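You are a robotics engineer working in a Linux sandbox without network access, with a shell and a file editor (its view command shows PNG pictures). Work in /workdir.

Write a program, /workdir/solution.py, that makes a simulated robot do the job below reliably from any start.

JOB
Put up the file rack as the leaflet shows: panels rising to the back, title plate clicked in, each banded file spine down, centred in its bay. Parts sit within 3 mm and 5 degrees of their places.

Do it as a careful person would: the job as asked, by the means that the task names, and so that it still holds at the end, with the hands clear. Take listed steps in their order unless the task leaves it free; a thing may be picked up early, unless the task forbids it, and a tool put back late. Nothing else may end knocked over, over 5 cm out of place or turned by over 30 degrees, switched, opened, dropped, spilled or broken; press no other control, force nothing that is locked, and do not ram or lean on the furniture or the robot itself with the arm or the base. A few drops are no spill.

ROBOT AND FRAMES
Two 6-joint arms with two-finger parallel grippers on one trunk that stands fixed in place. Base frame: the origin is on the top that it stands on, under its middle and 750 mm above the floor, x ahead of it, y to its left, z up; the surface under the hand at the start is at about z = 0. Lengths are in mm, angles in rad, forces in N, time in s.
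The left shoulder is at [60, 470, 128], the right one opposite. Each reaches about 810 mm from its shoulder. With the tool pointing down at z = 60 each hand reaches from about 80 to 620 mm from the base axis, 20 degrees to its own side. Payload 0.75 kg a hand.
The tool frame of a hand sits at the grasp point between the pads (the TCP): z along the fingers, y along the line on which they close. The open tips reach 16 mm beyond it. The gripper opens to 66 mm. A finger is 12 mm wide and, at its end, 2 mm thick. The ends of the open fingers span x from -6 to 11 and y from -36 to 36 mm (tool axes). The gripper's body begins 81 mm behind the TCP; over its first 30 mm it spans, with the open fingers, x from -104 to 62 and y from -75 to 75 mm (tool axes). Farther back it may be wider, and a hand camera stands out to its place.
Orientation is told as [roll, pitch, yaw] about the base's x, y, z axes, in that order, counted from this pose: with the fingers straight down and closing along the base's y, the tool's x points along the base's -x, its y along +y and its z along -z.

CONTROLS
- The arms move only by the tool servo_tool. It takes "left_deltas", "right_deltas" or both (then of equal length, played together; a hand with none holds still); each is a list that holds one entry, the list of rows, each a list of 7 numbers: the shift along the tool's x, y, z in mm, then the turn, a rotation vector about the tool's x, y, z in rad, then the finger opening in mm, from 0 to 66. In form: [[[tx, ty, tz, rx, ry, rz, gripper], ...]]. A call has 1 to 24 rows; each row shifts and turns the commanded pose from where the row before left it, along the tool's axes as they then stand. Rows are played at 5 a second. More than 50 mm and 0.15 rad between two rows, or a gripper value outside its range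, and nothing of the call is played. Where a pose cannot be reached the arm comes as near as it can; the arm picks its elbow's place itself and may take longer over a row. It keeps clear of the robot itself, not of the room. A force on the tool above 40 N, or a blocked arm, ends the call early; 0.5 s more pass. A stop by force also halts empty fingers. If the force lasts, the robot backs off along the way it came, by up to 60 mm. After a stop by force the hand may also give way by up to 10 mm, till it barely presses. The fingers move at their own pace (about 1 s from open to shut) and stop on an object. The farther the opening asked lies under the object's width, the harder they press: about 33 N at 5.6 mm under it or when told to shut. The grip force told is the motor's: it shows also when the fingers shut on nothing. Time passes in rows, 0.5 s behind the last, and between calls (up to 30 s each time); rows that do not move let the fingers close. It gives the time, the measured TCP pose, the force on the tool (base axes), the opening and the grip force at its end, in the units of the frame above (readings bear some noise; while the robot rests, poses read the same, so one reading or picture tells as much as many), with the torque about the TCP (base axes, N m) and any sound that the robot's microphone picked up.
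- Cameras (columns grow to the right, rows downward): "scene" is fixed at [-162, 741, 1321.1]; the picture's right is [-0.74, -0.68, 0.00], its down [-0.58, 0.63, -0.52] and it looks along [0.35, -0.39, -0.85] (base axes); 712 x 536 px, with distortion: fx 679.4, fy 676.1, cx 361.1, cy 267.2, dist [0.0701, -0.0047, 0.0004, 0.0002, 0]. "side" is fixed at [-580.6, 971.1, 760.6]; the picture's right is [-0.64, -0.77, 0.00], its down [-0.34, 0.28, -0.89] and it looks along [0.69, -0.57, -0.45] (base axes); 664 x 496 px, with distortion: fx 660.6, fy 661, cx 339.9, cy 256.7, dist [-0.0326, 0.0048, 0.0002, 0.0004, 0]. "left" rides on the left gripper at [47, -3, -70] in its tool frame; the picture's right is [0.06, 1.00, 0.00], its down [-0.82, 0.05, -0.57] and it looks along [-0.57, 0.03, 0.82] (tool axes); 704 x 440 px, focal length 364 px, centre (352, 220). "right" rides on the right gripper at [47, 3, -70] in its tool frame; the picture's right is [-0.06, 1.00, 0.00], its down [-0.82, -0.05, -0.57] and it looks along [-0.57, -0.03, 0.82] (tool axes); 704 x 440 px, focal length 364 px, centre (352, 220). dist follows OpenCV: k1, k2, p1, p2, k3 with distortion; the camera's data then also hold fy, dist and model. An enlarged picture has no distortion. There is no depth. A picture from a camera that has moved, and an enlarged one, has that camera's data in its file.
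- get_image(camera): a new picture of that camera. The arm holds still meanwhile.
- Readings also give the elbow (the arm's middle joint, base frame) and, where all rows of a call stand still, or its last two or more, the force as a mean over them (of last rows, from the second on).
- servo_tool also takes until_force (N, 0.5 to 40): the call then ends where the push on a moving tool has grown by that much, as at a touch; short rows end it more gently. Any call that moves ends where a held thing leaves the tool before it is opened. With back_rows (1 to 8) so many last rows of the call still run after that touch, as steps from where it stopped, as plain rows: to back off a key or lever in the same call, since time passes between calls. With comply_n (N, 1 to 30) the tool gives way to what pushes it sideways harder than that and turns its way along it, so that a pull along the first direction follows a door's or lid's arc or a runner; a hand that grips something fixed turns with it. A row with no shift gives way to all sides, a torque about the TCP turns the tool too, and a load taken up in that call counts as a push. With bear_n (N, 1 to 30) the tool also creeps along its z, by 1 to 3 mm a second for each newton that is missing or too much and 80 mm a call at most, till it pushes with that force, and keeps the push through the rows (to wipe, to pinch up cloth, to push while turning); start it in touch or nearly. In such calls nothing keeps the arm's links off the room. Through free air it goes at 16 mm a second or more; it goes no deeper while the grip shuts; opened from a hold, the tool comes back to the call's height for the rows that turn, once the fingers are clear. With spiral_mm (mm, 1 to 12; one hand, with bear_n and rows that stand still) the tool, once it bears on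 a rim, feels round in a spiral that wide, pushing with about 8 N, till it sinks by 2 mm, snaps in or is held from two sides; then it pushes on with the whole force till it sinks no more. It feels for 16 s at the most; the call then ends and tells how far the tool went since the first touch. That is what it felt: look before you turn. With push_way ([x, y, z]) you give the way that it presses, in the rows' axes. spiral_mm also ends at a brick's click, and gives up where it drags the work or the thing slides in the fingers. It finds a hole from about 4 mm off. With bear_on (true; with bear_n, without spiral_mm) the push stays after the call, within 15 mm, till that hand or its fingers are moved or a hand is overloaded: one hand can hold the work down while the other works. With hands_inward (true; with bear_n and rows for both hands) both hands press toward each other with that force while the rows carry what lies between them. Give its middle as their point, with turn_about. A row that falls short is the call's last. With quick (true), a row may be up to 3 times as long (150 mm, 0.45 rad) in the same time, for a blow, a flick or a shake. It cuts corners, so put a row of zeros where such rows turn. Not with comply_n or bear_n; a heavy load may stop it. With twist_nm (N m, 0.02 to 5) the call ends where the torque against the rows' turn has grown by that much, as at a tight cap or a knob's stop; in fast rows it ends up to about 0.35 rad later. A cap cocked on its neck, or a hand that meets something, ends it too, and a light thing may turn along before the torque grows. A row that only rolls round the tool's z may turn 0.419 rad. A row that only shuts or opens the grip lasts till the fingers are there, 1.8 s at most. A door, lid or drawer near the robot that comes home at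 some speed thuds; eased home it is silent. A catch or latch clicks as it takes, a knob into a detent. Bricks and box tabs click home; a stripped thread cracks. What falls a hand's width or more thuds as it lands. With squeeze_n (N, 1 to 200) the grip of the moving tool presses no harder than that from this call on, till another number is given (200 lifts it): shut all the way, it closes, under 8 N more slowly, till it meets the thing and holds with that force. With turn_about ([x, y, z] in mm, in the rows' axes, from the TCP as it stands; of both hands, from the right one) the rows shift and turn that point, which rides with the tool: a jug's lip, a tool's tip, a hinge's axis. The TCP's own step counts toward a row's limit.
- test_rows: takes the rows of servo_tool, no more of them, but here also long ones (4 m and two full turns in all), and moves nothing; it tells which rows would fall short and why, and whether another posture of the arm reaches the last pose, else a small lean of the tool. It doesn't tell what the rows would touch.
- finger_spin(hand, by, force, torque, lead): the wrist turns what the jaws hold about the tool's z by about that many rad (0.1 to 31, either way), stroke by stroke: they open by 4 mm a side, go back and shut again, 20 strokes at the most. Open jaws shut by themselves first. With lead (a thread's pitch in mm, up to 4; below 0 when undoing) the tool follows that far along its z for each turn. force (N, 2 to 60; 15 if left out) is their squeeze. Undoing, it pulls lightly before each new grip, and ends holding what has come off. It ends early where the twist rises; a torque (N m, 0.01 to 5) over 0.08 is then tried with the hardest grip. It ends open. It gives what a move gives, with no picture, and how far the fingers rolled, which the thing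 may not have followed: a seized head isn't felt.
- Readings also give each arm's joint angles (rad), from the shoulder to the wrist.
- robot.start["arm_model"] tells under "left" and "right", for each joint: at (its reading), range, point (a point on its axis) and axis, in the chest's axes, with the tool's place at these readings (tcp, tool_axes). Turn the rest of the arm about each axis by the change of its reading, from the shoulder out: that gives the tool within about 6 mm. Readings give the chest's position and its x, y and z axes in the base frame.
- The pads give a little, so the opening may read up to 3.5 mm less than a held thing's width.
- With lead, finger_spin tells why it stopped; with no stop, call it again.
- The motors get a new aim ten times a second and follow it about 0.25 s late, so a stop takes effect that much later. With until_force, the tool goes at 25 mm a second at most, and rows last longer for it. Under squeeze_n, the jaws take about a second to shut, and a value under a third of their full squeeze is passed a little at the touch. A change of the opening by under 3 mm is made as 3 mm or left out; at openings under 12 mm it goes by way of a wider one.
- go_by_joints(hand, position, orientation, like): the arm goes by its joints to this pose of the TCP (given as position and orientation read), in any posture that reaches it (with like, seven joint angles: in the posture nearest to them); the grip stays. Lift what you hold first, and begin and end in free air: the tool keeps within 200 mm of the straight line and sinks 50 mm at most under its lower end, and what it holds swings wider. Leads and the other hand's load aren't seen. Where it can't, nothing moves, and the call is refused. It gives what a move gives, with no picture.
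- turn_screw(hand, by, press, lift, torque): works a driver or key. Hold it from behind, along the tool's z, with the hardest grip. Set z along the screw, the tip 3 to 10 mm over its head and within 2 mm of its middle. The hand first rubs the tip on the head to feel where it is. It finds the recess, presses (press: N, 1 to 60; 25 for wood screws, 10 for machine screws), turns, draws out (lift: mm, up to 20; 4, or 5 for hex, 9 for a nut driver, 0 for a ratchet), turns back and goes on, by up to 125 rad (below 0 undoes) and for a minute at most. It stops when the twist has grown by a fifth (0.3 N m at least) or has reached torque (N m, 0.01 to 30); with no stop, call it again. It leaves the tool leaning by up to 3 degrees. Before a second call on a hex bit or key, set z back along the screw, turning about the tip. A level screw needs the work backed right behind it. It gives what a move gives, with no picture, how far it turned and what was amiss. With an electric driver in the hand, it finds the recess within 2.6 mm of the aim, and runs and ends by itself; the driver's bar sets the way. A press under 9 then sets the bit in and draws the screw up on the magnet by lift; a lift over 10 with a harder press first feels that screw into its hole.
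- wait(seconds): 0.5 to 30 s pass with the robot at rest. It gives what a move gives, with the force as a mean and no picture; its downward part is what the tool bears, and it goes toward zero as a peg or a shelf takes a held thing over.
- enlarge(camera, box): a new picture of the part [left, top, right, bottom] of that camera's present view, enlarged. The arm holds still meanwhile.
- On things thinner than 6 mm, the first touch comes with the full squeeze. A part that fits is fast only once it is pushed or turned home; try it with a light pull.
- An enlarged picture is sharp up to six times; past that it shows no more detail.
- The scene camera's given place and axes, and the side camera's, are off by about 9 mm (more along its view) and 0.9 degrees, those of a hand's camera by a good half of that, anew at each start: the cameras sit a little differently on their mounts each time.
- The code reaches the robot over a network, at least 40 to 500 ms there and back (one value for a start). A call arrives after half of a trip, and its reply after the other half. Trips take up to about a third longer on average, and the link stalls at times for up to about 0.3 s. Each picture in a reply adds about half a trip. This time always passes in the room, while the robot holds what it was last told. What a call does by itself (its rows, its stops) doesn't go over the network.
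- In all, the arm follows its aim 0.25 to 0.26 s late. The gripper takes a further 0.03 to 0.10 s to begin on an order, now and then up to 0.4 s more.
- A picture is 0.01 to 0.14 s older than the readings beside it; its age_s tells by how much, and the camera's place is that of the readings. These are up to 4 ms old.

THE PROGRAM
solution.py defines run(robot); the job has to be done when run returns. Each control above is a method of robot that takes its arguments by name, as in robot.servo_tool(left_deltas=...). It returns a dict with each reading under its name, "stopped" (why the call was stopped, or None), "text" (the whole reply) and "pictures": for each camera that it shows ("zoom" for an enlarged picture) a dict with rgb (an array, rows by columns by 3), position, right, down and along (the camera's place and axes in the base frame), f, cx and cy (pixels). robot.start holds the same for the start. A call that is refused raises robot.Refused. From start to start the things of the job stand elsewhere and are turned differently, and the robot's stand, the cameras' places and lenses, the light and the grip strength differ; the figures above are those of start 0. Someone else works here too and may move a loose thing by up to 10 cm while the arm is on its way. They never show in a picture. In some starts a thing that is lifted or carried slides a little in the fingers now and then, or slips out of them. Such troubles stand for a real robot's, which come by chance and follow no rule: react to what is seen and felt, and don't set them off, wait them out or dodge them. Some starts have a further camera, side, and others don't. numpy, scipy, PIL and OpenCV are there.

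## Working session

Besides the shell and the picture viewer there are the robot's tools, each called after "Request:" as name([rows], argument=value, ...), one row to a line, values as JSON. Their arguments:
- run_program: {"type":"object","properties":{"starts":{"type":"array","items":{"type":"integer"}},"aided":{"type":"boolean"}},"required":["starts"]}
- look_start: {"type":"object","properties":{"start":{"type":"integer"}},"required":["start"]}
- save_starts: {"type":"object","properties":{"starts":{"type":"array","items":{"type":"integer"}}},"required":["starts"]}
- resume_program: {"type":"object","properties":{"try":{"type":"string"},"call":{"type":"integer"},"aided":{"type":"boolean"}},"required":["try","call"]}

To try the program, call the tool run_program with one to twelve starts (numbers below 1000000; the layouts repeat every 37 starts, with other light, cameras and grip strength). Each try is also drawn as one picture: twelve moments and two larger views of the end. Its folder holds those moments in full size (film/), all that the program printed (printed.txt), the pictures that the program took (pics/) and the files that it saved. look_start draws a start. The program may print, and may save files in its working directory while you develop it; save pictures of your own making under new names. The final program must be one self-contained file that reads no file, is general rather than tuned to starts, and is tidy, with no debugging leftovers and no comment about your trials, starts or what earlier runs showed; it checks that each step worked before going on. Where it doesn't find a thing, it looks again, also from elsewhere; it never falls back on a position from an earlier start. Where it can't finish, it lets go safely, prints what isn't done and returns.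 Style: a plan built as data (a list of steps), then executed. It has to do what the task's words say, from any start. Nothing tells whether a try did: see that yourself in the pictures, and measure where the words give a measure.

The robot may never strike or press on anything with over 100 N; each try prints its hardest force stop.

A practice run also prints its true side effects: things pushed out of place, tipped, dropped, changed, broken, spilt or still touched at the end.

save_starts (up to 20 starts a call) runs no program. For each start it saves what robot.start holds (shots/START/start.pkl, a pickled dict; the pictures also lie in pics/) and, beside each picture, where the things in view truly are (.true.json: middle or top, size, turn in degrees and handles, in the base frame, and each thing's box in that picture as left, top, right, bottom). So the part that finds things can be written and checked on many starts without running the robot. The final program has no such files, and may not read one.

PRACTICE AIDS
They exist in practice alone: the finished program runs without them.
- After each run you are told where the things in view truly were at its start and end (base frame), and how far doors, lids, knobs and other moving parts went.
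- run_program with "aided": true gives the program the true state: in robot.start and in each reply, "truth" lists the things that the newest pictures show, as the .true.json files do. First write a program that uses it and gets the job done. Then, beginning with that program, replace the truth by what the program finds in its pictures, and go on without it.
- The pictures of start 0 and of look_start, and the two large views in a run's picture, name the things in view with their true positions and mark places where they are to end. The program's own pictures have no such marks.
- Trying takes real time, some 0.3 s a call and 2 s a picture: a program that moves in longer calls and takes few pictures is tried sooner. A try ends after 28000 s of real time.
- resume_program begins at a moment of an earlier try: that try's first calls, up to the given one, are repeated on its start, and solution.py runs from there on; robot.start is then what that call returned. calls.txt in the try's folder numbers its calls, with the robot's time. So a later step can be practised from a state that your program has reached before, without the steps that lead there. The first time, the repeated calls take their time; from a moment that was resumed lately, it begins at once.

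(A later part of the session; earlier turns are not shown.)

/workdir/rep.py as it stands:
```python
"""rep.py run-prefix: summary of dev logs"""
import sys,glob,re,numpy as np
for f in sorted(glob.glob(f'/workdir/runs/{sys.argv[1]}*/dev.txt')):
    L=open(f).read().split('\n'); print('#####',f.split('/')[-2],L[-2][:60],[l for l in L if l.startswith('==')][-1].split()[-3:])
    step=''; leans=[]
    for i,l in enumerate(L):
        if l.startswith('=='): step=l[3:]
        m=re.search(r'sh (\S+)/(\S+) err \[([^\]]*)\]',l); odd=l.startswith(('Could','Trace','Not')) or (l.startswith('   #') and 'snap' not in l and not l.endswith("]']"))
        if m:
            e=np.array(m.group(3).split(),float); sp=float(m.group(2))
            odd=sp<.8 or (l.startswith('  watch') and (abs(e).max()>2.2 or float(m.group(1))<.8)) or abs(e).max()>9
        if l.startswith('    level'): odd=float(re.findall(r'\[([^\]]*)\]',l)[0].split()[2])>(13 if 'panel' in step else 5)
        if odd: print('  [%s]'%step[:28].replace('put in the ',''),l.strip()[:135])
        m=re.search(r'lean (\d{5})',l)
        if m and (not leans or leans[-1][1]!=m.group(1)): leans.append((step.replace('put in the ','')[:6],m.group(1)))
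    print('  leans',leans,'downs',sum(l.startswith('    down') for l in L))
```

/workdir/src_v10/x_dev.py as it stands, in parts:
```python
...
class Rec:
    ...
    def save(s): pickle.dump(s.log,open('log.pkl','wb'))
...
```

```bash
cd /workdir && pkill -f dry.py; sort -n o0.txt o1.txt | cut -c1-200
```

```text
0 ok ['fetch the yellow file:rx4', 'fetch the yellow file:rx5', 'fetch the yellow file:rx3', 'fetch the yellow file:rx4', 'fetch the yellow file:rx5'] (0, 10) cpu 102 rows 3348
1 ok [] (0, 10) cpu 69 rows 3275
2 ok [] (0, 10) cpu 90 rows 3384
3 ok ['straighten the panels:lx0'] (0, 10) cpu 80 rows 3209
4 ok ['straighten the panels:lx1', 'fetch the orange file:r+9'] (0, 10) cpu 89 rows 3358
5 ok ['fetch the blue file:r+9'] (0, 10) cpu 85 rows 3262
8 ok ['fetch the purple file:r+9'] (0, 10) cpu 63 rows 3227
10 ok ['straighten the panels:lx1'] (0, 10) cpu 78 rows 3272
11 ok ['fetch the yellow file:rx4', 'fetch the yellow file:rx2', 'fetch the yellow file:rx1', 'fetch the yellow file:rx2', 'fetch the yellow file:rx3'] (-20, 20) cpu 72 rows 3328
12 ok [] (0, 10) cpu 66 rows 3404
13 ok ['straighten the panels:lx1'] (0, 10) cpu 67 rows 3274
14 ok ['fetch the purple file:r+11', 'fetch the orange file:r+8'] (-20, 20) cpu 70 rows 3319
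15 ok [] (0, 10) cpu 55 rows 3217
16 ok [] (0, 10) cpu 66 rows 3350
```

Request:
run_program(starts=[245,246,247,248,249,250,251,252], aided=true)

```text
start 245: the program ran to its end; ended at 1488 s after 655 calls; force stops 0; side effects: none; picture: runs/047_start245/film.png
truly, at the start (base frame, mm): slotted rack base middle [318.0, 160.0, 14.0], turned -90.0 degrees; lowest rack panel middle [345.0, 436.0, 50.0], turned -90.0 degrees; low rack panel middle [345.0, 568.0, 60.0], turned -90.0 degrees; medium rack panel middle [345.0, 392.0, 70.0], turned -90.0 degrees; tall rack panel middle [345.0, 524.0, 80.0], turned -90.0 degrees; tallest rack panel middle [345.0, 486.0, 90.0], turned -90.0 degrees; blue banded file middle [389.0, -186.0, 126.0], turned -111.0 degrees; orange banded file middle [427.0, -85.0, 126.0], turned -111.0 degrees; purple banded file middle [370.0, -237.0, 126.0], turned -111.0 degrees; yellow banded file middle [408.0, -136.0, 126.0], turned -111.0 degrees; title plate middle [220.0, 480.0, 25.0], turned -90.0 degrees; dusting cloth middle [333.0, -468.0, 83.0], its own corners [[461.0, -451.0, 75.0], [450.0, -437.0, 80.0], [452.0, -434.0, 86.0], [452.0, -460.0, 91.0]], 27% lying open; black-spined folder cover middle [411.0, -492.0, 63.0], turned to -0.0 degrees (shut 0.0, open 182.0); sky-blue folder cover middle [433.0, -491.0, 71.0], turned to -0.0 degrees (shut 0.0, open 182.0); sky-blue folder middle [439.0, -478.0, 68.0], turned -98.0 degrees; black-spined folder middle [416.0, -479.0, 54.0], turned -98.0 degrees
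truly, at the end (base frame, mm): slotted rack base middle [317.0, 199.0, 14.0], turned -90.0 degrees; lowest rack panel middle [257.0, 199.0, 53.0], turned 180.0 degrees; low rack panel middle [297.0, 199.0, 63.0], turned 180.0 degrees; medium rack panel middle [337.0, 199.0, 73.0], turned 180.0 degrees; tall rack panel middle [377.0, 199.0, 83.0], turned 180.0 degrees; tallest rack panel middle [417.0, 199.0, 93.0], turned 180.0 degrees; blue banded file middle [278.0, 199.0, 146.0], turned 0.0 degrees; orange banded file middle [317.0, 199.0, 146.0], turned 0.0 degrees; purple banded file middle [356.0, 198.0, 146.0], turned 0.0 degrees; yellow banded file middle [397.0, 198.0, 146.0], turned 0.0 degrees; title plate middle [213.0, 199.0, 33.0], turned -90.0 degrees; dusting cloth middle [333.0, -468.0, 83.0], its own corners [[461.0, -451.0, 75.0], [450.0, -437.0, 80.0], [452.0, -434.0, 86.0], [452.0, -460.0, 91.0]], 27% lying open; black-spined folder cover middle [411.0, -492.0, 63.0], turned to -0.0 degrees (shut 0.0, open 182.0); sky-blue folder cover middle [433.0, -491.0, 71.0], turned to -0.0 degrees (shut 0.0, open 182.0); black-spined folder middle [416.0, -479.0, 54.0], turned -98.0 degrees; sky-blue folder middle [439.0, -478.0, 68.0], turned -98.0 degrees
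truly, parts that move: black-spined folder cover turns from 0 (shut) to 182 (open) degrees: -0 at the start, -0 to -0 on the way, -0 at the end; sky-blue folder cover turns from 0 (shut) to 182 (open) degrees: -0 at the start, -0 to -0 on the way, -0 at the end; stationery drawer slides from 0 (shut) to 270 (open) mm: 0 at the start, 0 to 0 on the way, 0 at the end
The rack is put up.

start 246: the program ran to its end; ended at 1474 s after 702 calls; force stops 0; side effects: none; picture: runs/047_start246/film.png
truly, at the start (base frame, mm): slotted rack base middle [313.0, 85.0, 14.0], turned -91.0 degrees; lowest rack panel middle [345.0, 386.0, 50.0], turned -90.0 degrees; low rack panel middle [345.0, 518.0, 60.0], turned -90.0 degrees; medium rack panel middle [345.0, 342.0, 70.0], turned -90.0 degrees; tall rack panel middle [345.0, 474.0, 80.0], turned -90.0 degrees; tallest rack panel middle [345.0, 436.0, 90.0], turned -90.0 degrees; blue banded file middle [365.0, -262.0, 126.0], turned -102.0 degrees; orange banded file middle [387.0, -156.0, 126.0], turned -102.0 degrees; purple banded file middle [355.0, -315.0, 126.0], turned -102.0 degrees; yellow banded file middle [376.0, -209.0, 126.0], turned -102.0 degrees; title plate middle [220.0, 430.0, 25.0], turned -90.0 degrees; dusting cloth middle [333.0, -518.0, 83.0], its own corners [[461.0, -501.0, 75.0], [450.0, -487.0, 80.0], [452.0, -484.0, 86.0], [452.0, -510.0, 91.0]], 27% lying open; black-spined folder cover middle [411.0, -542.0, 63.0], turned to -0.0 degrees (shut 0.0, open 182.0); sky-blue folder cover middle [433.0, -541.0, 71.0], turned to -0.0 degrees (shut 0.0, open 182.0); sky-blue folder middle [439.0, -528.0, 68.0], turned -98.0 degrees; black-spined folder middle [416.0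, -529.0, 54.0], turned -98.0 degrees
truly, at the end (base frame, mm): slotted rack base middle [311.0, 101.0, 14.0], turned -91.0 degrees; lowest rack panel middle [252.0, 101.0, 53.0], turned 179.0 degrees; low rack panel middle [291.0, 102.0, 63.0], turned 179.0 degrees; medium rack panel middle [331.0, 101.0, 73.0], turned 179.0 degrees; tall rack panel middle [372.0, 100.0, 83.0], turned 179.0 degrees; tallest rack panel middle [412.0, 99.0, 93.0], turned 179.0 degrees; blue banded file middle [270.0, 101.0, 146.0], turned -1.0 degrees; orange banded file middle [311.0, 100.0, 146.0], turned -1.0 degrees; purple banded file middle [351.0, 100.0, 146.0], turned -1.0 degrees; yellow banded file middle [391.0, 99.0, 146.0], turned -1.0 degrees; title plate middle [207.0, 103.0, 33.0], turned -91.0 degrees; dusting cloth middle [333.0, -518.0, 83.0], its own corners [[461.0, -501.0, 75.0], [450.0, -487.0, 80.0], [452.0, -484.0, 86.0], [452.0, -510.0, 91.0]], 27% lying open; black-spined folder cover middle [411.0, -542.0, 63.0], turned to -0.0 degrees (shut 0.0, open 182.0); sky-blue folder cover middle [433.0, -541.0, 71.0], turned to -0.0 degrees (shut 0.0, open 182.0); sky-blue folder middle [439.0, -528.0, 68.0], turned -98.0 degrees; black-spined folder middle [416.0, -529.0, 54.0], turned -98.0 degrees
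truly, parts that move: black-spined folder cover turns from 0 (shut) to 182 (open) degrees: -0 at the start, -0 to -0 on the way, -0 at the end; sky-blue folder cover turns from 0 (shut) to 182 (open) degrees: -0 at the start, -0 to -0 on the way, -0 at the end; stationery drawer slides from 0 (shut) to 270 (open) mm: 0 at the start, 0 to 0 on the way, 0 at the end
The rack is put up.

start 247: the program ran to its end; ended at 1686 s after 729 calls; force stops 4, the hardest at 42 N; side effects: none; picture: runs/047_start247/film.png
truly, at the start (base frame, mm): slotted rack base middle [314.0, 202.0, 14.0], turned -88.0 degrees; lowest rack panel middle [345.0, 486.0, 50.0], turned -90.0 degrees; low rack panel middle [345.0, 618.0, 60.0], turned -90.0 degrees; medium rack panel middle [345.0, 442.0, 70.0], turned -90.0 degrees; tall rack panel middle [345.0, 574.0, 80.0], turned -90.0 degrees; tallest rack panel middle [345.0, 536.0, 90.0], turned -90.0 degrees; blue banded file middle [381.0, -173.0, 126.0], turned -90.0 degrees; orange banded file middle [381.0, -65.0, 126.0], turned -90.0 degrees; purple banded file middle [381.0, -227.0, 126.0], turned -90.0 degrees; yellow banded file middle [381.0, -119.0, 126.0], turned -90.0 degrees; title plate middle [220.0, 530.0, 25.0], turned -90.0 degrees; dusting cloth middle [333.0, -418.0, 83.0], its own corners [[461.0, -401.0, 75.0], [450.0, -387.0, 80.0], [452.0, -384.0, 86.0], [452.0, -410.0, 91.0]], 27% lying open; black-spined folder cover middle [411.0, -442.0, 63.0], turned to -0.0 degrees (shut 0.0, open 182.0); sky-blue folder cover middle [433.0, -441.0, 71.0], turned to -0.0 degrees (shut 0.0, open 182.0); video adapter box flap middle [319.0, -672.0, 118.0], turned to 0.0 degrees (shut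 0.0, open 165.0); sky-blue folder middle [439.0, -428.0, 68.0], turned -98.0 degrees
truly, at the end (base frame, mm): slotted rack base middle [315.0, 202.0, 14.0], turned -88.0 degrees; lowest rack panel middle [255.0, 199.0, 53.0], turned -178.0 degrees; low rack panel middle [295.0, 201.0, 63.0], turned -178.0 degrees; medium rack panel middle [333.0, 202.0, 73.0], turned -178.0 degrees; tall rack panel middle [375.0, 203.0, 83.0], turned -178.0 degrees; tallest rack panel middle [418.0, 205.0, 93.0], turned -178.0 degrees; blue banded file middle [274.0, 200.0, 146.0], turned 2.0 degrees; orange banded file middle [316.0, 201.0, 146.0], turned 2.0 degrees; purple banded file middle [356.0, 203.0, 146.0], turned 2.0 degrees; yellow banded file middle [395.0, 203.0, 146.0], turned 2.0 degrees; title plate middle [211.0, 198.0, 33.0], turned -88.0 degrees; dusting cloth middle [333.0, -418.0, 83.0], its own corners [[461.0, -401.0, 75.0], [450.0, -387.0, 80.0], [452.0, -384.0, 86.0], [452.0, -410.0, 91.0]], 27% lying open; black-spined folder cover middle [411.0, -442.0, 63.0], turned to -0.0 degrees (shut 0.0, open 182.0); sky-blue folder cover middle [433.0, -441.0, 71.0], turned to -0.0 degrees (shut 0.0, open 182.0); sky-blue folder middle [439.0, -428.0, 68.0], turned -98.0 degrees; black-spined folder middle [416.0, -429.0, 54.0], turned -98.0 degrees
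truly, parts that move: black-spined folder cover turns from 0 (shut) to 182 (open) degrees: -0 at the start, -0 to -0 on the way, -0 at the end; sky-blue folder cover turns from 0 (shut) to 182 (open) degrees: -0 at the start, -0 to -0 on the way, -0 at the end; video adapter box flap turns from 0 (shut) to 165 (open) degrees: 0 at the start, 0 to 0 on the way, 0 at the end; stationery drawer slides from 0 (shut) to 270 (open) mm: 0 at the start, 0 to 0 on the way, 0 at the end
Could not straighten the panels: the left arm was stopped: stopped in row 6 (left hand): the force on the tool passed its limit at
Could not straighten the panels: the left arm was stopped: stopped in row 6 (left hand): the force on the tool passed its limit at
Could not straighten the panels: the left arm was stopped: stopped in row 6 (left hand): the force on the tool passed its limit at
Could not straighten the panels: the left arm was stopped: stopped in row 6 (left hand): the force on the tool passed its limit at
Not done: straighten the panels

start 248: the program ran to its end; ended at 1358 s after 666 calls; force stops 0; side effects: none; picture: runs/047_start248/film.png
truly, at the start (base frame, mm): slotted rack base middle [320.0, 10.0, 14.0], turned -90.0 degrees; lowest rack panel middle [345.0, 286.0, 50.0], turned -90.0 degrees; low rack panel middle [345.0, 418.0, 60.0], turned -90.0 degrees; medium rack panel middle [345.0, 242.0, 70.0], turned -90.0 degrees; tall rack panel middle [345.0, 374.0, 80.0], turned -90.0 degrees; tallest rack panel middle [345.0, 336.0, 90.0], turned -90.0 degrees; blue banded file middle [348.0, -342.0, 126.0], turned -112.0 degrees; orange banded file middle [388.0, -241.0, 126.0], turned -112.0 degrees; purple banded file middle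 [328.0, -392.0, 126.0], turned -112.0 degrees; yellow banded file middle [368.0, -291.0, 126.0], turned -112.0 degrees; title plate middle [220.0, 330.0, 25.0], turned -90.0 degrees; panel holder middle [315.0, 330.0, 10.0], turned -90.0 degrees; file rack leaflet middle [556.0, 265.0, 133.0], turned -91.0 degrees; folder stand middle [358.0, -316.0, 25.0], turned -112.0 degrees; document envelope middle [694.0, -34.0, 186.0], turned -88.0 degrees; document envelope middle [718.0, -33.0, 181.0], turned -88.0 degrees
truly, at the end (base frame, mm): slotted rack base middle [317.0, 33.0, 14.0], turned -91.0 degrees; lowest rack panel middle [257.0, 33.0, 53.0], turned 179.0 degrees; low rack panel middle [297.0, 32.0, 63.0], turned 179.0 degrees; medium rack panel middle [337.0, 32.0, 73.0], turned 179.0 degrees; tall rack panel middle [377.0, 32.0, 83.0], turned 179.0 degrees; tallest rack panel middle [417.0, 32.0, 93.0], turned 179.0 degrees; blue banded file middle [277.0, 34.0, 146.0], turned 0.0 degrees; orange banded file middle [315.0, 32.0, 146.0], turned -1.0 degrees; purple banded file middle [356.0, 32.0, 146.0], turned -1.0 degrees; yellow banded file middle [397.0, 32.0, 146.0], turned 0.0 degrees; title plate middle [213.0, 34.0, 33.0], turned -91.0 degrees; dusting cloth middle [333.0, -618.0, 83.0], its own corners [[461.0, -602.0, 75.0], [450.0, -587.0, 80.0], [452.0, -584.0, 86.0], [451.0, -610.0, 91.0]], 27% lying open; folder stand middle [358.0, -317.0, 25.0], turned -112.0 degrees; panel holder middle [317.0, 330.0, 10.0], turned -90.0 degrees; black-spined folder middle [416.0, -629.0, 54.0], turned -98.0 degrees; sky-blue folder middle [439.0, -629.0, 68.0], turned -98.0 degrees
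truly, parts that move: black-spined folder cover turns from 0 (shut) to 182 (open) degrees: -0 at the start, -0 to -0 on the way, -0 at the end; stationery drawer slides from 0 (shut) to 270 (open) mm: 0 at the start, 0 to 0 on the way, 0 at the end
The rack is put up.

start 249: the program ran to its end; ended at 1258 s after 616 calls; force stops 0; side effects: none; picture: runs/047_start249/film.png
truly, at the start (base frame, mm): slotted rack base middle [314.0, 105.0, 14.0], turned -91.0 degrees; lowest rack panel middle [345.0, 386.0, 50.0], turned -90.0 degrees; low rack panel middle [345.0, 518.0, 60.0], turned -90.0 degrees; medium rack panel middle [345.0, 342.0, 70.0], turned -90.0 degrees; tall rack panel middle [345.0, 474.0, 80.0], turned -90.0 degrees; tallest rack panel middle [345.0, 436.0, 90.0], turned -90.0 degrees; blue banded file middle [363.0, -199.0, 126.0], turned -101.0 degrees; orange banded file middle [383.0, -93.0, 126.0], turned -101.0 degrees; purple banded file middle [353.0, -253.0, 126.0], turned -101.0 degrees; yellow banded file middle [373.0, -146.0, 126.0], turned -101.0 degrees; title plate middle [220.0, 430.0, 25.0], turned -90.0 degrees; dusting cloth middle [333.0, -518.0, 83.0], its own corners [[461.0, -501.0, 75.0], [450.0, -487.0, 80.0], [452.0, -484.0, 86.0], [452.0, -510.0, 91.0]], 27% lying open; panel holder middle [315.0, 430.0, 10.0], turned -90.0 degrees; black-spined folder cover middle [411.0, -542.0, 63.0], turned to -0.0 degrees (shut 0.0, open 182.0); sky-blue folder cover middle [433.0, -541.0, 71.0], turned to -0.0 degrees (shut 0.0, open 182.0); sky-blue folder middle [439.0, -528.0, 68.0], turned -98.0 degrees
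truly, at the end (base frame, mm): slotted rack base middle [314.0, 145.0, 14.0], turned -91.0 degrees; lowest rack panel middle [254.0, 146.0, 53.0], turned 179.0 degrees; low rack panel middle [294.0, 145.0, 63.0], turned 179.0 degrees; medium rack panel middle [334.0, 145.0, 73.0], turned 179.0 degrees; tall rack panel middle [374.0, 144.0, 83.0], turned 179.0 degrees; tallest rack panel middle [414.0, 143.0, 93.0], turned 179.0 degrees; blue banded file middle [274.0, 146.0, 146.0], turned -1.0 degrees; orange banded file middle [315.0, 145.0, 146.0], turned -1.0 degrees; purple banded file middle [355.0, 144.0, 146.0], turned -1.0 degrees; yellow banded file middle [395.0, 144.0, 146.0], turned -1.0 degrees; title plate middle [210.0, 147.0, 33.0], turned -91.0 degrees; dusting cloth middle [333.0, -518.0, 83.0], its own corners [[461.0, -501.0, 75.0], [450.0, -487.0, 80.0], [452.0, -484.0, 86.0], [452.0, -510.0, 91.0]], 27% lying open; panel holder middle [318.0, 430.0, 10.0], turned -90.0 degrees; black-spined folder cover middle [411.0, -542.0, 63.0], turned to -0.0 degrees (shut 0.0, open 182.0); black-spined folder middle [416.0, -529.0, 54.0], turned -98.0 degrees; sky-blue folder cover middle [433.0, -541.0, 71.0], turned to -0.0 degrees (shut 0.0, open 182.0)
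truly, parts that move: black-spined folder cover turns from 0 (shut) to 182 (open) degrees: -0 at the start, -0 to -0 on the way, -0 at the end; sky-blue folder cover turns from 0 (shut) to 182 (open) degrees: -0 at the start, -0 to -0 on the way, -0 at the end; stationery drawer slides from 0 (shut) to 270 (open) mm: 0 at the start, 0 to 0 on the way, 0 at the end
The rack is put up.

start 250: the program ran to its end; ended at 1381 s after 677 calls; force stops 0; side effects: none; picture: runs/047_start250/film.png
truly, at the start (base frame, mm): slotted rack base middle [318.0, 200.0, 14.0], turned -88.0 degrees; lowest rack panel middle [345.0, 486.0, 50.0], turned -90.0 degrees; low rack panel middle [345.0, 618.0, 60.0], turned -90.0 degrees; medium rack panel middle [345.0, 442.0, 70.0], turned -90.0 degrees; tall rack panel middle [345.0, 574.0, 80.0], turned -90.0 degrees; tallest rack panel middle [345.0, 536.0, 90.0], turned -90.0 degrees; blue banded file middle [393.0, -104.0, 126.0], turned -82.0 degrees; orange banded file middle [379.0, 3.0, 126.0], turned -82.0 degrees; purple banded file middle [400.0, -158.0, 126.0], turned -82.0 degrees; yellow banded file middle [386.0, -51.0, 126.0], turned -82.0 degrees; title plate middle [220.0, 530.0, 25.0], turned -90.0 degrees; dusting cloth middle [333.0, -418.0, 83.0], its own corners [[461.0, -401.0, 75.0], [450.0, -387.0, 80.0], [452.0, -384.0, 86.0], [452.0, -410.0, 91.0]], 27% lying open; black-spined folder cover middle [411.0, -442.0, 63.0], turned to -0.0 degrees (shut 0.0, open 182.0); sky-blue folder cover middle [433.0, -441.0, 71.0], turned to -0.0 degrees (shut 0.0, open 182.0); video adapter box flap middle [319.0, -672.0, 118.0], turned to 0.0 degrees (shut 0.0, open 165.0); sky-blue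 folder middle [439.0, -428.0, 68.0], turned -98.0 degrees
truly, at the end (base frame, mm): slotted rack base middle [318.0, 231.0, 14.0], turned -89.0 degrees; lowest rack panel middle [258.0, 230.0, 53.0], turned -179.0 degrees; low rack panel middle [298.0, 230.0, 63.0], turned -179.0 degrees; medium rack panel middle [338.0, 230.0, 73.0], turned -179.0 degrees; tall rack panel middle [378.0, 232.0, 83.0], turned -179.0 degrees; tallest rack panel middle [418.0, 232.0, 93.0], turned -179.0 degrees; blue banded file middle [279.0, 231.0, 146.0], turned 1.0 degrees; orange banded file middle [318.0, 231.0, 146.0], turned 1.0 degrees; purple banded file middle [358.0, 231.0, 146.0], turned 0.0 degrees; yellow banded file middle [398.0, 231.0, 146.0], turned 0.0 degrees; title plate middle [214.0, 229.0, 33.0], turned -90.0 degrees; dusting cloth middle [333.0, -418.0, 83.0], its own corners [[461.0, -401.0, 75.0], [450.0, -387.0, 80.0], [452.0, -384.0, 86.0], [452.0, -410.0, 91.0]], 27% lying open; black-spined folder cover middle [411.0, -442.0, 63.0], turned to -0.0 degrees (shut 0.0, open 182.0); sky-blue folder cover middle [433.0, -441.0, 71.0], turned to -0.0 degrees (shut 0.0, open 182.0); sky-blue folder middle [439.0, -428.0, 68.0], turned -98.0 degrees; black-spined folder middle [416.0, -429.0, 54.0], turned -98.0 degrees
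truly, parts that move: black-spined folder cover turns from 0 (shut) to 182 (open) degrees: -0 at the start, -0 to -0 on the way, -0 at the end; sky-blue folder cover turns from 0 (shut) to 182 (open) degrees: -0 at the start, -0 to -0 on the way, -0 at the end; video adapter box flap turns from 0 (shut) to 165 (open) degrees: 0 at the start, 0 to 0 on the way, 0 at the end; stationery drawer slides from 0 (shut) to 270 (open) mm: 0 at the start, 0 to 0 on the way, 0 at the end
Could not make room for the files: the base is not where it was.
The rack is put up.

start 251: the program ran to its end; ended at 1211 s after 591 calls; force stops 0; side effects: none; picture: runs/047_start251/film.png
truly, at the start (base frame, mm): slotted rack base middle [314.0, 215.0, 14.0], turned -88.0 degrees; lowest rack panel middle [345.0, 486.0, 50.0], turned -90.0 degrees; low rack panel middle [345.0, 618.0, 60.0], turned -90.0 degrees; medium rack panel middle [345.0, 442.0, 70.0], turned -90.0 degrees; tall rack panel middle [345.0, 574.0, 80.0], turned -90.0 degrees; tallest rack panel middle [345.0, 536.0, 90.0], turned -90.0 degrees; blue banded file middle [347.0, -140.0, 126.0], turned -87.0 degrees; orange banded file middle [341.0, -32.0, 126.0], turned -87.0 degrees; purple banded file middle [349.0, -194.0, 126.0], turned -87.0 degrees; yellow banded file middle [344.0, -86.0, 126.0], turned -87.0 degrees; title plate middle [220.0, 530.0, 25.0], turned -90.0 degrees; dusting cloth middle [333.0, -418.0, 83.0], its own corners [[461.0, -401.0, 75.0], [450.0, -387.0, 80.0], [452.0, -384.0, 86.0], [452.0, -410.0, 91.0]], 27% lying open; black-spined folder cover middle [411.0, -442.0, 63.0], turned to -0.0 degrees (shut 0.0, open 182.0); video adapter box flap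 middle [319.0, -672.0, 118.0], turned to 0.0 degrees (shut 0.0, open 165.0); sky-blue folder cover middle [433.0, -441.0, 71.0], turned to -0.0 degrees (shut 0.0, open 182.0); sky-blue folder middle [439.0, -428.0, 68.0], turned -98.0 degrees
truly, at the end (base frame, mm): slotted rack base middle [314.0, 214.0, 14.0], turned -88.0 degrees; lowest rack panel middle [254.0, 212.0, 53.0], turned -178.0 degrees; low rack panel middle [294.0, 213.0, 63.0], turned -178.0 degrees; medium rack panel middle [334.0, 215.0, 73.0], turned -178.0 degrees; tall rack panel middle [374.0, 216.0, 83.0], turned -178.0 degrees; tallest rack panel middle [414.0, 219.0, 93.0], turned -178.0 degrees; blue banded file middle [275.0, 213.0, 146.0], turned 2.0 degrees; orange banded file middle [315.0, 214.0, 146.0], turned 2.0 degrees; purple banded file middle [356.0, 216.0, 146.0], turned 2.0 degrees; yellow banded file middle [395.0, 217.0, 146.0], turned 2.0 degrees; title plate middle [210.0, 210.0, 33.0], turned -88.0 degrees; dusting cloth middle [333.0, -418.0, 83.0], its own corners [[461.0, -401.0, 75.0], [450.0, -387.0, 80.0], [452.0, -384.0, 86.0], [452.0, -410.0, 91.0]], 27% lying open; black-spined folder cover middle [411.0, -442.0, 63.0], turned to -0.0 degrees (shut 0.0, open 182.0); sky-blue folder cover middle [433.0, -441.0, 71.0], turned to -0.0 degrees (shut 0.0, open 182.0); sky-blue folder middle [439.0, -428.0, 68.0], turned -98.0 degrees; black-spined folder middle [416.0, -429.0, 54.0], turned -98.0 degrees
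truly, parts that move: black-spined folder cover turns from 0 (shut) to 182 (open) degrees: -0 at the start, -0 to -0 on the way, -0 at the end; video adapter box flap turns from 0 (shut) to 165 (open) degrees: 0 at the start, 0 to 0 on the way, 0 at the end; sky-blue folder cover turns from 0 (shut) to 182 (open) degrees: -0 at the start, -0 to -0 on the way, -0 at the end; stationery drawer slides from 0 (shut) to 270 (open) mm: 0 at the start, 0 to 0 on the way, 0 at the end
The rack is put up.

start 252: the program ran to its end; ended at 746 s after 346 calls; force stops 4, the hardest at 50 N; side effects: none; picture: runs/047_start252/film.png
truly, at the start (base frame, mm): slotted rack base middle [320.0, 210.0, 14.0], turned -90.0 degrees; lowest rack panel middle [345.0, 486.0, 50.0], turned -90.0 degrees; low rack panel middle [345.0, 618.0, 60.0], turned -90.0 degrees; medium rack panel middle [345.0, 442.0, 70.0], turned -90.0 degrees; tall rack panel middle [345.0, 574.0, 80.0], turned -90.0 degrees; tallest rack panel middle [345.0, 536.0, 90.0], turned -90.0 degrees; blue banded file middle [384.0, -110.0, 126.0], turned -73.0 degrees; orange banded file middle [353.0, -6.0, 126.0], turned -73.0 degrees; purple banded file middle [400.0, -161.0, 126.0], turned -73.0 degrees; yellow banded file middle [369.0, -58.0, 126.0], turned -73.0 degrees; title plate middle [220.0, 530.0, 25.0], turned -90.0 degrees; dusting cloth middle [333.0, -418.0, 83.0], its own corners [[461.0, -401.0, 75.0], [450.0, -387.0, 80.0], [452.0, -384.0, 86.0], [452.0, -410.0, 91.0]], 27% lying open; file rack leaflet middle [554.0, 480.0, 133.0], turned -90.0 degrees; panel holder middle [315.0, 530.0, 10.0], turned -90.0 degrees; black-spined folder cover middle [411.0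, -442.0, 63.0], turned to -0.0 degrees (shut 0.0, open 182.0); sky-blue folder cover middle [433.0, -441.0, 71.0], turned to -0.0 degrees (shut 0.0, open 182.0)
truly, at the end (base frame, mm): slotted rack base middle [321.0, 244.0, 14.0], turned -90.0 degrees; lowest rack panel middle [261.0, 243.0, 53.0], turned -180.0 degrees; low rack panel middle [301.0, 243.0, 63.0], turned -180.0 degrees; medium rack panel middle [341.0, 244.0, 73.0], turned -180.0 degrees; tall rack panel middle [381.0, 244.0, 83.0], turned -180.0 degrees; tallest rack panel middle [421.0, 245.0, 93.0], turned -180.0 degrees; blue banded file middle [384.0, -110.0, 126.0], turned -73.0 degrees; orange banded file middle [353.0, -6.0, 126.0], turned -73.0 degrees; purple banded file middle [400.0, -161.0, 126.0], turned -73.0 degrees; yellow banded file middle [369.0, -58.0, 126.0], turned -73.0 degrees; title plate middle [219.0, 529.0, 25.0], turned -90.0 degrees; dusting cloth middle [333.0, -418.0, 83.0], its own corners [[461.0, -401.0, 75.0], [450.0, -387.0, 80.0], [452.0, -384.0, 86.0], [452.0, -410.0, 91.0]], 27% lying open; black-spined folder cover middle [411.0, -442.0, 63.0], turned to -0.0 degrees (shut 0.0, open 182.0); sky-blue folder cover middle [433.0, -441.0, 71.0], turned to -0.0 degrees (shut 0.0, open 182.0); sky-blue folder middle [439.0, -428.0, 68.0], turned -98.0 degrees; black-spined folder middle [416.0, -429.0, 54.0], turned -98.0 degrees
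truly, parts that move: black-spined folder cover turns from 0 (shut) to 182 (open) degrees: -0 at the start, -0 to -0 on the way, -0 at the end; sky-blue folder cover turns from 0 (shut) to 182 (open) degrees: -0 at the start, -0 to -0 on the way, -0 at the end; stationery drawer slides from 0 (shut) to 270 (open) mm: 0 at the start, 0 to 0 on the way, 0 at the end
Could not make room for the files: the base is not where it was.
Could not put in the title plate: the left arm was stopped: stopped in row 7 (left hand): the force on the tool passed its limit a
Could not put in the title plate: the left arm was stopped: stopped in row 6 (left hand): the force on the tool passed its limit a
Could not put in the title plate: the left arm was stopped: stopped in row 6 (left hand): the force on the tool passed its limit a
Could not put in the title plate: the left arm was stopped: stopped in row 7 (left hand): the force on the tool passed its limit a
Not done: put in the title plate; click the title plate in; straighten the panels; fetch the yellow file; put in the yellow file;
```

```bash
cd /workdir && python rep.py 047 | cut -c1-190
```

```text
##### 047_start245 The rack is put up. ['652', '1472.1', '216']
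  [straighten the panels 0 282 ] watch 170 mm sh 0.90/0.94 err [ 0.8  3.3 -0.5] t0 lean 00000 fault [-1.67  0.79 -0.48] [-0.1   0.21  0.22]
  [straighten the panels 0 282 ] watch 170 mm sh 0.91/0.96 err [ 0.6  3.3 -0.4] t0 lean 00000 fault [-1.62  0.68 -0.43] [0.05 0.16 0.16]
  [fetch the purple file 0 426 ] hover [0.72 0.57] purple sh 0.00/0.72 err [ 2.9 -1.9 -1.9] t0
  [fetch the blue file 0 581 13] hover [0.76] blue f sh 0.00/0.76 err [-0.5  2.1  2.2] t0
  leans [('90 mm ', '30000'), ('straig', '00000')] downs 6
##### 047_start246 The rack is put up. ['699', '1460.1', '256']
  [170 mm panel 0 66] watch 170 mm sh 0.93/0.84 err [-1.3 -4.3  2.3] t3 fault [-0.37 -0.24 53.31] [-0.12 -3.34  0.17]
  [170 mm panel 0 66] watch 170 mm sh 0.97/0.94 err [-0.2 -2.4  1.2] t0 lean 0 fault [ 0.17 -0.08  1.16] [-0.04 -0.09  0.04]
  [150 mm panel 0 98] watch 150 mm sh 0.95/0.95 err [-1.1 -3.   1.8] t4 fault [-0.42 -2.05 51.76] [-0.12 -3.44  0.27]
  [title plate 0 240] watch title  sh 0.96/1.00 err [ 0.6  5.1 -0.7] t4 fault [-0.56  1.77 41.3 ] [ 0.74 -3.72 -0.2 ]
  [title plate 0 240] watch title  sh 0.94/0.99 err [ 0.   4.5 -0.6] t0 lean 00000 fault [-1.29  0.2  -0.63] [-0.23 -0.17 -0.06]
  [straighten the panels 0 266 ] post base sh 0.71/0.71 err [ 4.3 -3.9]
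  [straighten the panels 0 266 ] watch 170 mm sh 0.79/0.77 err [-4.2 -1.1  0.5] t0 lean 00000 fault [-0.42 -3.2   0.5 ] [ 1.52 -0.16  0.27]
  [straighten the panels 0 266 ] watch 150 mm sh 0.85/0.82 err [-3.6 -1.2 -0.3] t0 lean 00000 fault [ 0.12 -2.59 -0.25] [ 1.39 -0.08 -0.34]
  [yellow file 0 376] watch yellow sh 0.89/0.92 err [-0.2 -2.5  1. ] t0 fault [ 0.25  0.12 17.46] [ 0.31  0.07 -0.3 ]
  [yellow file 0 376] watch yellow sh 0.90/0.96 err [-0.6 -2.6 -0.5] t0 lean 00000 fault [-0.42 -0.55  0.03] [-0.5  -0.03  0.44]
  [yellow file 0 376] watch yellow sh 0.90/0.94 err [-1.  -2.4 -0.5] t0 lean 00000 fault [-0.11 -0.17  0.02] [-0.07 -0.02 -0.19]
  [yellow file 0 376] watch yellow sh 0.90/0.96 err [-0.3 -2.5 -0.5] t0 lean 00000 fault [-0.07  0.22  0.04] [-0.25 -0.02 -0.18]
  [fetch the purple file 0 438 ] hover [0.77] purple sh 0.00/0.77 err [-12.8   2.5  -1.4] t0
  [purple file 0 462] hover [0.89 0.75 0.99] purple sh 0.00/0.89 err [ 1.9  9.5 -1.2] t0
  [fetch the orange file 0 525 ] hover [1.   0.76] orange sh 0.00/1.00 err [-10.9   4.8  -0. ] t0
  [blue file 0 622 1] hover [1.] blue f sh 0.00/1.00 err [ 3.  16.3 -0.9] t0
  leans [('90 mm ', '00000')] downs 10
##### 047_start247 Not done: straighten the panels ['726', '1671.3', '258']
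  [straighten the panels 0 263 ] #299 ['stopped in row 6 (left hand): the force on the tool passed its limit at 40 N (the readings are from after the stop); the command
  [straighten the panels 0 263 ] Could not straighten the panels: the left arm was stopped: stopped in row 6 (left hand): the force on the tool passed its limit at 40 N
  [straighten the panels 1 302 ] #338 ['stopped in row 6 (left hand): the force on the tool passed its limit at 41 N (the readings are from after the stop); the command
  [straighten the panels 1 302 ] Could not straighten the panels: the left arm was stopped: stopped in row 6 (left hand): the force on the tool passed its limit at 41 N
  [straighten the panels 2 341 ] post base sh 0.68/0.68 err [-6.6  0.6]
  [straighten the panels 2 341 ] #376 ['stopped in row 6 (left hand): the force on the tool passed its limit at 42 N (the readings are from after the stop); the command
  [straighten the panels 2 341 ] Could not straighten the panels: the left arm was stopped: stopped in row 6 (left hand): the force on the tool passed its limit at 42 N
  [straighten the panels 3 379 ] post base sh 0.72/0.72 err [-6.7  0.8]
  [straighten the panels 3 379 ] #411 ['stopped in row 6 (left hand): the force on the tool passed its limit at 40 N (the readings are from after the stop); the command
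  [straighten the panels 3 379 ] Could not straighten the panels: the left arm was stopped: stopped in row 6 (left hand): the force on the tool passed its limit at 40 N
  [yellow file 0 440] post base sh 0.49/0.49 err [-7.  -0.9]
  [purple file 0 505] post base sh 0.75/0.75 err [-2.8  0.6]
  [orange file 0 589] post base sh 0.78/0.78 err [-3.   0.8]
  [blue file 0 673 1] post base sh 0.28/0.28 err [-2.5  0.7]
  [clear the hands 0 726 1671.3] Not done: straighten the panels
  leans [('90 mm ', '32000'), ('yellow', '30000'), ('purple', '30200')] downs 7
##### 047_start248 The rack is put up. ['663', '1344.6', '237']
  [title plate 0 245] watch title  sh 0.98/1.00 err [-0.2  2.5  0.6] t4 fault [ 0.68  2.13 43.55] [ 0.23 -3.69  0.43]
  [purple file 0 436] hover [0.71 0.76 1.  ] purple sh 0.00/0.71 err [ 3.7  1.  -1.9] t0
  [fetch the orange file 0 502 ] hover [0.93 0.97] orange sh 0.00/0.93 err [-12.4   1.2  -0.3] t0
  [blue file 0 610 1] hover [0.91] blue f sh 0.00/0.91 err [ 3.9 10.1 -1.4] t0
  leans [('90 mm ', '02000'), ('straig', '00000')] downs 9
##### 047_start249 The rack is put up. ['613', '1243.7', '232']
  [title plate 0 244] level [-3.4   0.88  5.71]
  [orange file 0 504] hover [1.   0.71] orange sh 0.00/1.00 err [ 5.2 10.8 -1.4] t0
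  [fetch the blue file 0 551 11] hover [0.73] blue f sh 0.00/0.73 err [-2.8 -2.1 -0.7] t0
  leans [('90 mm ', '00000')] downs 7
##### 047_start250 The rack is put up. ['674', '1367.5', '266']
  [make room for the files 0 49] room base sh 0.18/0.18 err [86.2 39.2]
  [make room for the files 0 49] Could not make room for the files: the base is not where it was.
  [make room for the files 1 57] post base sh 0.27/0.27 err [85.2 40.1]
  [straighten the panels 0 284 ] post base sh 0.66/0.66 err [0.8 2.6]
  leans [('90 mm ', '02000'), ('straig', '01000'), ('straig', '00000')] downs 8
##### 047_start251 The rack is put up. ['588', '1196.8', '228']
  [title plate 0 227] watch title  sh 1.00/0.98 err [ 0.1  4.3 -0.9] t4 fault [ 3.78  2.39 42.13] [ 0.04 -3.82  0.33]
  [title plate 0 227] watch title  sh 0.96/1.00 err [-0.1  3.6 -0.1] t0 lean 00000 fault [-0.61  0.15 -0.09] [-0.   -0.07 -0.11]
  [fetch the orange file 0 437 ] hover [0.76 0.59] orange sh 0.00/0.76 err [ 1.1 -2.6  1.5] t0
  [orange file 0 462] post base sh 0.61/0.61 err [-1.8 -5.9]
  leans [('90 mm ', '00000')] downs 8
##### 047_start252 Not done: put in the title plate; click the title plate in;  ['318', '680.9', '96']
  [make room for the files 0 48] room base sh 0.37/0.37 err [ 44.5 -62.6]
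  [make room for the files 0 48] Could not make room for the files: the base is not where it was.
  [make room for the files 1 56] post base sh 0.43/0.43 err [ 43.1 -59.5]
  [title plate 0 250] level [-2.62  0.87  5.29]
  [title plate 0 250] #276 ['stopped in row 7 (left hand): the force on the tool passed its limit at 41 N (the readings are from after the stop); the command
  [title plate 0 250] Could not put in the title plate: the left arm was stopped: stopped in row 7 (left hand): the force on the tool passed its limit at 41 
  [title plate 1 279] #299 ['stopped in row 6 (left hand): the force on the tool passed its limit at 50 N (the readings are from after the stop); the command
  [title plate 1 279] Could not put in the title plate: the left arm was stopped: stopped in row 6 (left hand): the force on the tool passed its limit at 50 
  [title plate 2 302] #315 ['stopped in row 6 (left hand): the force on the tool passed its limit at 47 N (the readings are from after the stop); the command
  [title plate 2 302] Could not put in the title plate: the left arm was stopped: stopped in row 6 (left hand): the force on the tool passed its limit at 47 
  [title plate 3 318] #334 ['stopped in row 7 (left hand): the force on the tool passed its limit at 40 N (the readings are from after the stop); the command
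  [title plate 3 318] Could not put in the title plate: the left arm was stopped: stopped in row 7 (left hand): the force on the tool passed its limit at 40 
  [title plate 3 318] #340 ["stopped in row 14 (left hand): the force on the tool changed by as much as was asked; the commanded pose now lies on the row's l
  [title plate 3 318] Not done: put in the title plate; click the title plate in; straighten the panels; fetch the yellow file; put in the yellow file; fetch
  leans [('90 mm ', '00000')] downs 0
```

```bash
cd /workdir && grep -n -A32 "== straighten the panels 0" runs/047_start247/dev.txt | cut -c1-230; grep "cal " runs/047_start247/dev.txt | cut -c1-250; echo; grep -A60 "== put in the title plate 0" runs/047_start252/dev.txt | cut -c1-170; grep "cal " runs/047_start252/dev.txt | cut -c1-250
```

```text
73:== straighten the panels 0 263 600.0 87
74-  post base sh 0.91/0.91 err [-0.5  0.9]
75-    tap [ 1.72 -0.54  3.57] [-3.   7.7 24.2]
76-  watch 170 mm sh 0.95/0.98 err [-0.2  0.2 -0.2] t3 lean 32000 fault [-0.5   3.85 -0.16] [-2.83  0.    0.04]
77-  watch 150 mm sh 0.97/0.98 err [-0.5  0.2 -0.3] t2 lean 32000 fault [ 0.27  2.57 -0.31] [-1.81  0.08  0.05]
78-  watch 130 mm sh 0.97/1.00 err [-0.5  0.4 -0.3] t0 lean 32000 fault [ 0.44  0.46 -0.26] [-0.17  0.12  0.03]
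79-   #299 ['stopped in row 6 (left hand): the force on the tool passed its limit at 40 N (the readings are from after the stop); the commanded pose is now the measured one']
80-Could not straighten the panels: the left arm was stopped: stopped in row 6 (left hand): the force on the tool passed its limit at 40 N (the readings are from after the stop); the commanded pose is now the measured one.
81-== straighten the panels 1 302 687.9 99
82-  post base sh 0.99/0.99 err [-3.4  1.8]
83-    tap [ 1.39 -2.13  3.43] [-2.5  8.2 26.4]
84-  watch 170 mm sh 0.96/0.95 err [ 0.8  0.1 -0.2] t3 lean 32000 fault [-0.34  3.88 -0.2 ] [-2.85  0.02  0.05]
85-  watch 150 mm sh 0.96/1.00 err [ 0.5  0.2 -0.3] t2 lean 32000 fault [ 0.32  2.56 -0.34] [-1.82  0.05  0.05]
86-  watch 130 mm sh 0.96/1.00 err [ 0.5  0.4 -0.3] t0 lean 32000 fault [ 0.42  0.49 -0.29] [-0.18  0.1   0.03]
87-   #338 ['stopped in row 6 (left hand): the force on the tool passed its limit at 41 N (the readings are from after the stop); the commanded pose is now the measured one']
88-Could not straighten the panels: the left arm was stopped: stopped in row 6 (left hand): the force on the tool passed its limit at 41 N (the readings are from after the stop); the commanded pose is now the measured one.
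89-== straighten the panels 2 341 773.8 111
90-  post base sh 0.68/0.68 err [-6.6  0.6]
91-  POST base sh 0.91/0.91 err [-3.2  1.1]
92-    tap [ 1.45 -1.31  3.45] [-0.5  8.7 28.8]
93-  watch 170 mm sh 0.96/0.97 err [ 0.8  1.1 -0.3] t3 lean 32000 fault [-0.14  3.89 -0.27] [-2.83  0.03  0.04]
94-  watch 150 mm sh 0.96/0.97 err [ 0.5  1.2 -0.4] t2 lean 32000 fault [ 0.34  2.55 -0.38] [-1.85  0.02  0.03]
95-  watch 130 mm sh 0.98/1.00 err [ 0.5  0.5 -0.2] t0 lean 32000 fault [ 0.37  0.49 -0.24] [-0.17  0.09  0.02]
96-   #376 ['stopped in row 6 (left hand): the force on the tool passed its limit at 42 N (the readings are from after the stop); the commanded pose is now the measured one']
97-Could not straighten the panels: the left arm was stopped: stopped in row 6 (left hand): the force on the tool passed its limit at 42 N (the readings are from after the stop); the commanded pose is now the measured one.
98-== straighten the panels 3 379 858.6 125
99-  post base sh 0.72/0.72 err [-6.7  0.8]
100-  POST base sh 0.94/0.94 err [-3.7  1. ]
101-    tap [ 1.28 -1.19  3.73] [-1.7  6.4 25. ]
102-  watch 170 mm sh 0.94/0.95 err [ 0.9  0.7 -0.2] t3 lean 32000 fault [ 0.08  3.92 -0.23] [-2.87 -0.03  0.  ]
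103-  watch 150 mm sh 0.97/0.99 err [ 0.5  1.  -0.3] t2 lean 32000 fault [ 0.32  2.52 -0.34] [-1.89  0.02  0.04]
104-  watch 130 mm sh 0.97/0.99 err [ 0.5  0.4 -0.3] t0 lean 32000 fault [ 0.35  0.54 -0.28] [-0.19  0.12  0.03]
105-   #411 ['stopped in row 6 (left hand): the force on the tool passed its limit at 40 N (the readings are from after the stop); the commanded pose is now the measured one']
  cal [1.   0.98 0.93 0.97 0.95 0.95 0.95 1.   0.99 0.97] [ 0.59 -0.03 -0.25 -0.3   0.88  0.46] [-0.33 -0.36 -0.12  1.16  0.41 -2.4 ]
  cal base err [0.1 2. ]

== put in the title plate 0 250 550.4 83
  hover [0.98] title  sh 0.00/0.98 err [ 5.9  2.7 -0.5] t0
  post base sh 0.89/0.89 err [-1.9 -5.4]
  watch title  sh 0.94/0.99 err [ 1.   1.5 -0.6] t4 fault [ 4.21 -0.73 43.39] [ 0.5  -4.01 -0.09]
    enter [ 3.78 -0.06 15.14] [5.35 0.5  7.11] [5.35 0.5  7.11]
    level [-2.62  0.87  5.29]
    press 4 55.5 [-3.1 14.3 25.9]
    press 8 53.4 [-5.3 11.4 28.9]
    press 12 50.7 [-5.9 11.  29. ]
    press 16 46.5 [-6.  10.4 29.3]
   #276 ['stopped in row 7 (left hand): the force on the tool passed its limit at 41 N (the readings are from after the stop); the commanded pose is now the measured one'
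Could not put in the title plate: the left arm was stopped: stopped in row 7 (left hand): the force on the tool passed its limit at 41 N (the readings are from after the 
== put in the title plate 1 279 610.1 88
  post base sh 0.98/0.98 err [-0.4 -4.1]
  post base sh 0.91/0.91 err [-0.5 -5.1]
  watch title  sh 0.92/1.00 err [ 1.   2.  -1.1] t11 fault [-1.62  0.32 56.88] [  0.25 -11.24  -0.47]
  watch title  sh 0.93/1.00 err [ 0.7  2.  -0.7] t5 fault [ 4.52  0.99 32.34] [ 0.17 -4.47  0.33]
    enter [ 3.67  0.68 15.28] [3.8  0.57 8.45] [3.8  0.57 8.45]
    level [-0.25  0.7   4.54]
    press 4 45.1 [-3.1  7.  34.6]
   #299 ['stopped in row 6 (left hand): the force on the tool passed its limit at 50 N (the readings are from after the stop); the commanded pose is now the measured one'
Could not put in the title plate: the left arm was stopped: stopped in row 6 (left hand): the force on the tool passed its limit at 50 N (the readings are from after the 
== put in the title plate 2 302 650.6 93
  post base sh 1.00/1.00 err [-0.4 -4.2]
  post base sh 0.94/0.94 err [-1.3 -5.3]
  watch title  sh 0.95/1.00 err [ 0.2  1.5 -0. ] t4 fault [ 4.1  -1.43 46.96] [ 0.47 -4.27 -0.17]
    enter [ 4.09  0.33 14.73] [4.32 0.79 7.  ] [4.32 0.79 7.  ]
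    level [0.19 0.94 4.75]
    press 4 45.0 [-6.5  9.6 35.6]
   #315 ['stopped in row 6 (left hand): the force on the tool passed its limit at 47 N (the readings are from after the stop); the commanded pose is now the measured one'
Could not put in the title plate: the left arm was stopped: stopped in row 6 (left hand): the force on the tool passed its limit at 47 N (the readings are from after the 
== put in the title plate 3 318 680.9 96
  post base sh 1.00/1.00 err [-0.4 -4.7]
  post base sh 0.96/0.96 err [-1.1 -5.1]
  watch title  sh 0.88/0.91 err [ 0.7  1.3 -0.1] t4 fault [ 2.8  -0.02 46.9 ] [ 0.6  -4.22  0.02]
    enter [ 4.25 -0.75 14.88] [3.25 0.7  6.59] [3.25 0.7  6.59]
    level [-1.47  0.51  4.17]
    press 4 45.0 [-4.   9.  29.1]
   #334 ['stopped in row 7 (left hand): the force on the tool passed its limit at 40 N (the readings are from after the stop); the commanded pose is now the measured one'
Could not put in the title plate: the left arm was stopped: stopped in row 7 (left hand): the force on the tool passed its limit at 40 N (the readings are from after the 
   #340 ["stopped in row 14 (left hand): the force on the tool changed by as much as was asked; the commanded pose now lies on the row's line, as far along as the tool go
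Not done: put in the title plate; click the title plate in; straighten the panels; fetch the yellow file; put in the yellow file; fetch the purple file; put in the purple
  cal [0.98 0.9  0.98 0.97 0.96 0.94 0.96 0.79 0.98 0.94] [-1.43  0.17 -0.27  1.28 -0.8  -1.83] [ 0.31  0.21  0.03 -2.3   1.24  0.05]
  cal base err [-0.2 -3.3]
```

```bash
cd /workdir && for f in runs/047_*/dev.txt runs/036_*/dev.txt runs/031_*/dev.txt; do echo "$(echo $f | cut -c15-17) $(sed -n '/== put in the title plate 0/,/== straighten/p' $f | grep -E "level|press|heard|== click" | sed 's/ \+/ /g; s/.*heard.*/CLICK/; s/== click.*/|/; s/press //; s/\[ *[-0-9.]* [-0-9.]* /[/' | tr '\n' ' ' | cut -c1-170)"; done
```

```text
245  level [1.48] CLICK  4 52.1 [25.7] | 
246  level [2.92]  4 53.8 [11.8] CLICK  8 52.9 [22.9] | 
247  level [3.1 ] CLICK  4 54.6 [19. ] | 
248  level [3.3 ]  4 55.4 [8.8] CLICK  8 54.5 [21.1] | 
249  level [5.71]  level [1.88]  4 52.7 [13.3] CLICK  8 51.3 [26.6] | 
250  level [2.36] CLICK  4 51.4 [23. ] | 
251  level [2.92] CLICK  4 53.1 [17.2] | 
252  level [5.29]  4 55.5 [25.9]  8 53.4 [28.9]  12 50.7 [29. ]  16 46.5 [29.3]  level [4.54]  4 45.1 [34.6]  level [4.75]  4 45.0 [35.6]  level [4.17]  4 45.0 [29.1] 
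237  level [2.18]  4 53.4 [13.8] CLICK  8 52.2 [25.9] | 
238  level [4.43]  4 53.6 [14.3] CLICK  8 52.4 [26.4] | 
239  level [4.02] CLICK  4 51.1 [10.3] | 
240  level [3.85]  4 56.0 [4.9] CLICK  8 54.9 [18.4] | 
241  level [2.33]  4 54.1 [16.6] CLICK  8 52.9 [26.5] | 
242  level [3.67] CLICK  4 51.3 [26. ] | 
243  level [3.04] CLICK  4 56.5 [23.5] | 
244  level [3.83]  4 55.9 [8.1]  8 55.4 [13.4] CLICK  12 54.6 [16.3] | 
226  level [3.42] CLICK  4 55.4 [14.7] | 
230  level [2.6 ] CLICK  4 51.1 [21.9] | 
231  level [2.86]  4 54.2 [11. ] CLICK  8 53.4 [21.4] | 
232  level [3.55] CLICK  4 50.6 [20.8] | 
233  level [3.21]  4 53.9 [7.7] CLICK  8 52.9 [17.7] | 
234  level [3.43] CLICK  4 51.7 [13.3] | 
235  level [4.93] CLICK  4 51.0 [11.2] | 
236  level [3.38]  4 55.2 [11.7] CLICK  8 54.3 [18.8] | 
```

```bash
cd /workdir && cat > solution.py <<'E'
import numpy as np
from PIL import Image
def run(robot):
    def show(tag,r):
        p=robot.get_image(camera='right')
        print(tag,r['left_position'],r['left_orientation'],r['left_force'],[(t['centre'],t['yaw'],t['tilt']) for t in p['truth'] if t['name'].startswith(('title','slotted'))])
        return p
    p=show('start',robot.start)
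    Image.fromarray(robot.enlarge(camera='right',box=[272,120,432,220])['pictures']['zoom']['rgb']).rotate(180).save('a.png')
    Image.fromarray(p['pictures']['right']['rgb']).rotate(180).save('b.png')
E
```

```text
(no output)
```

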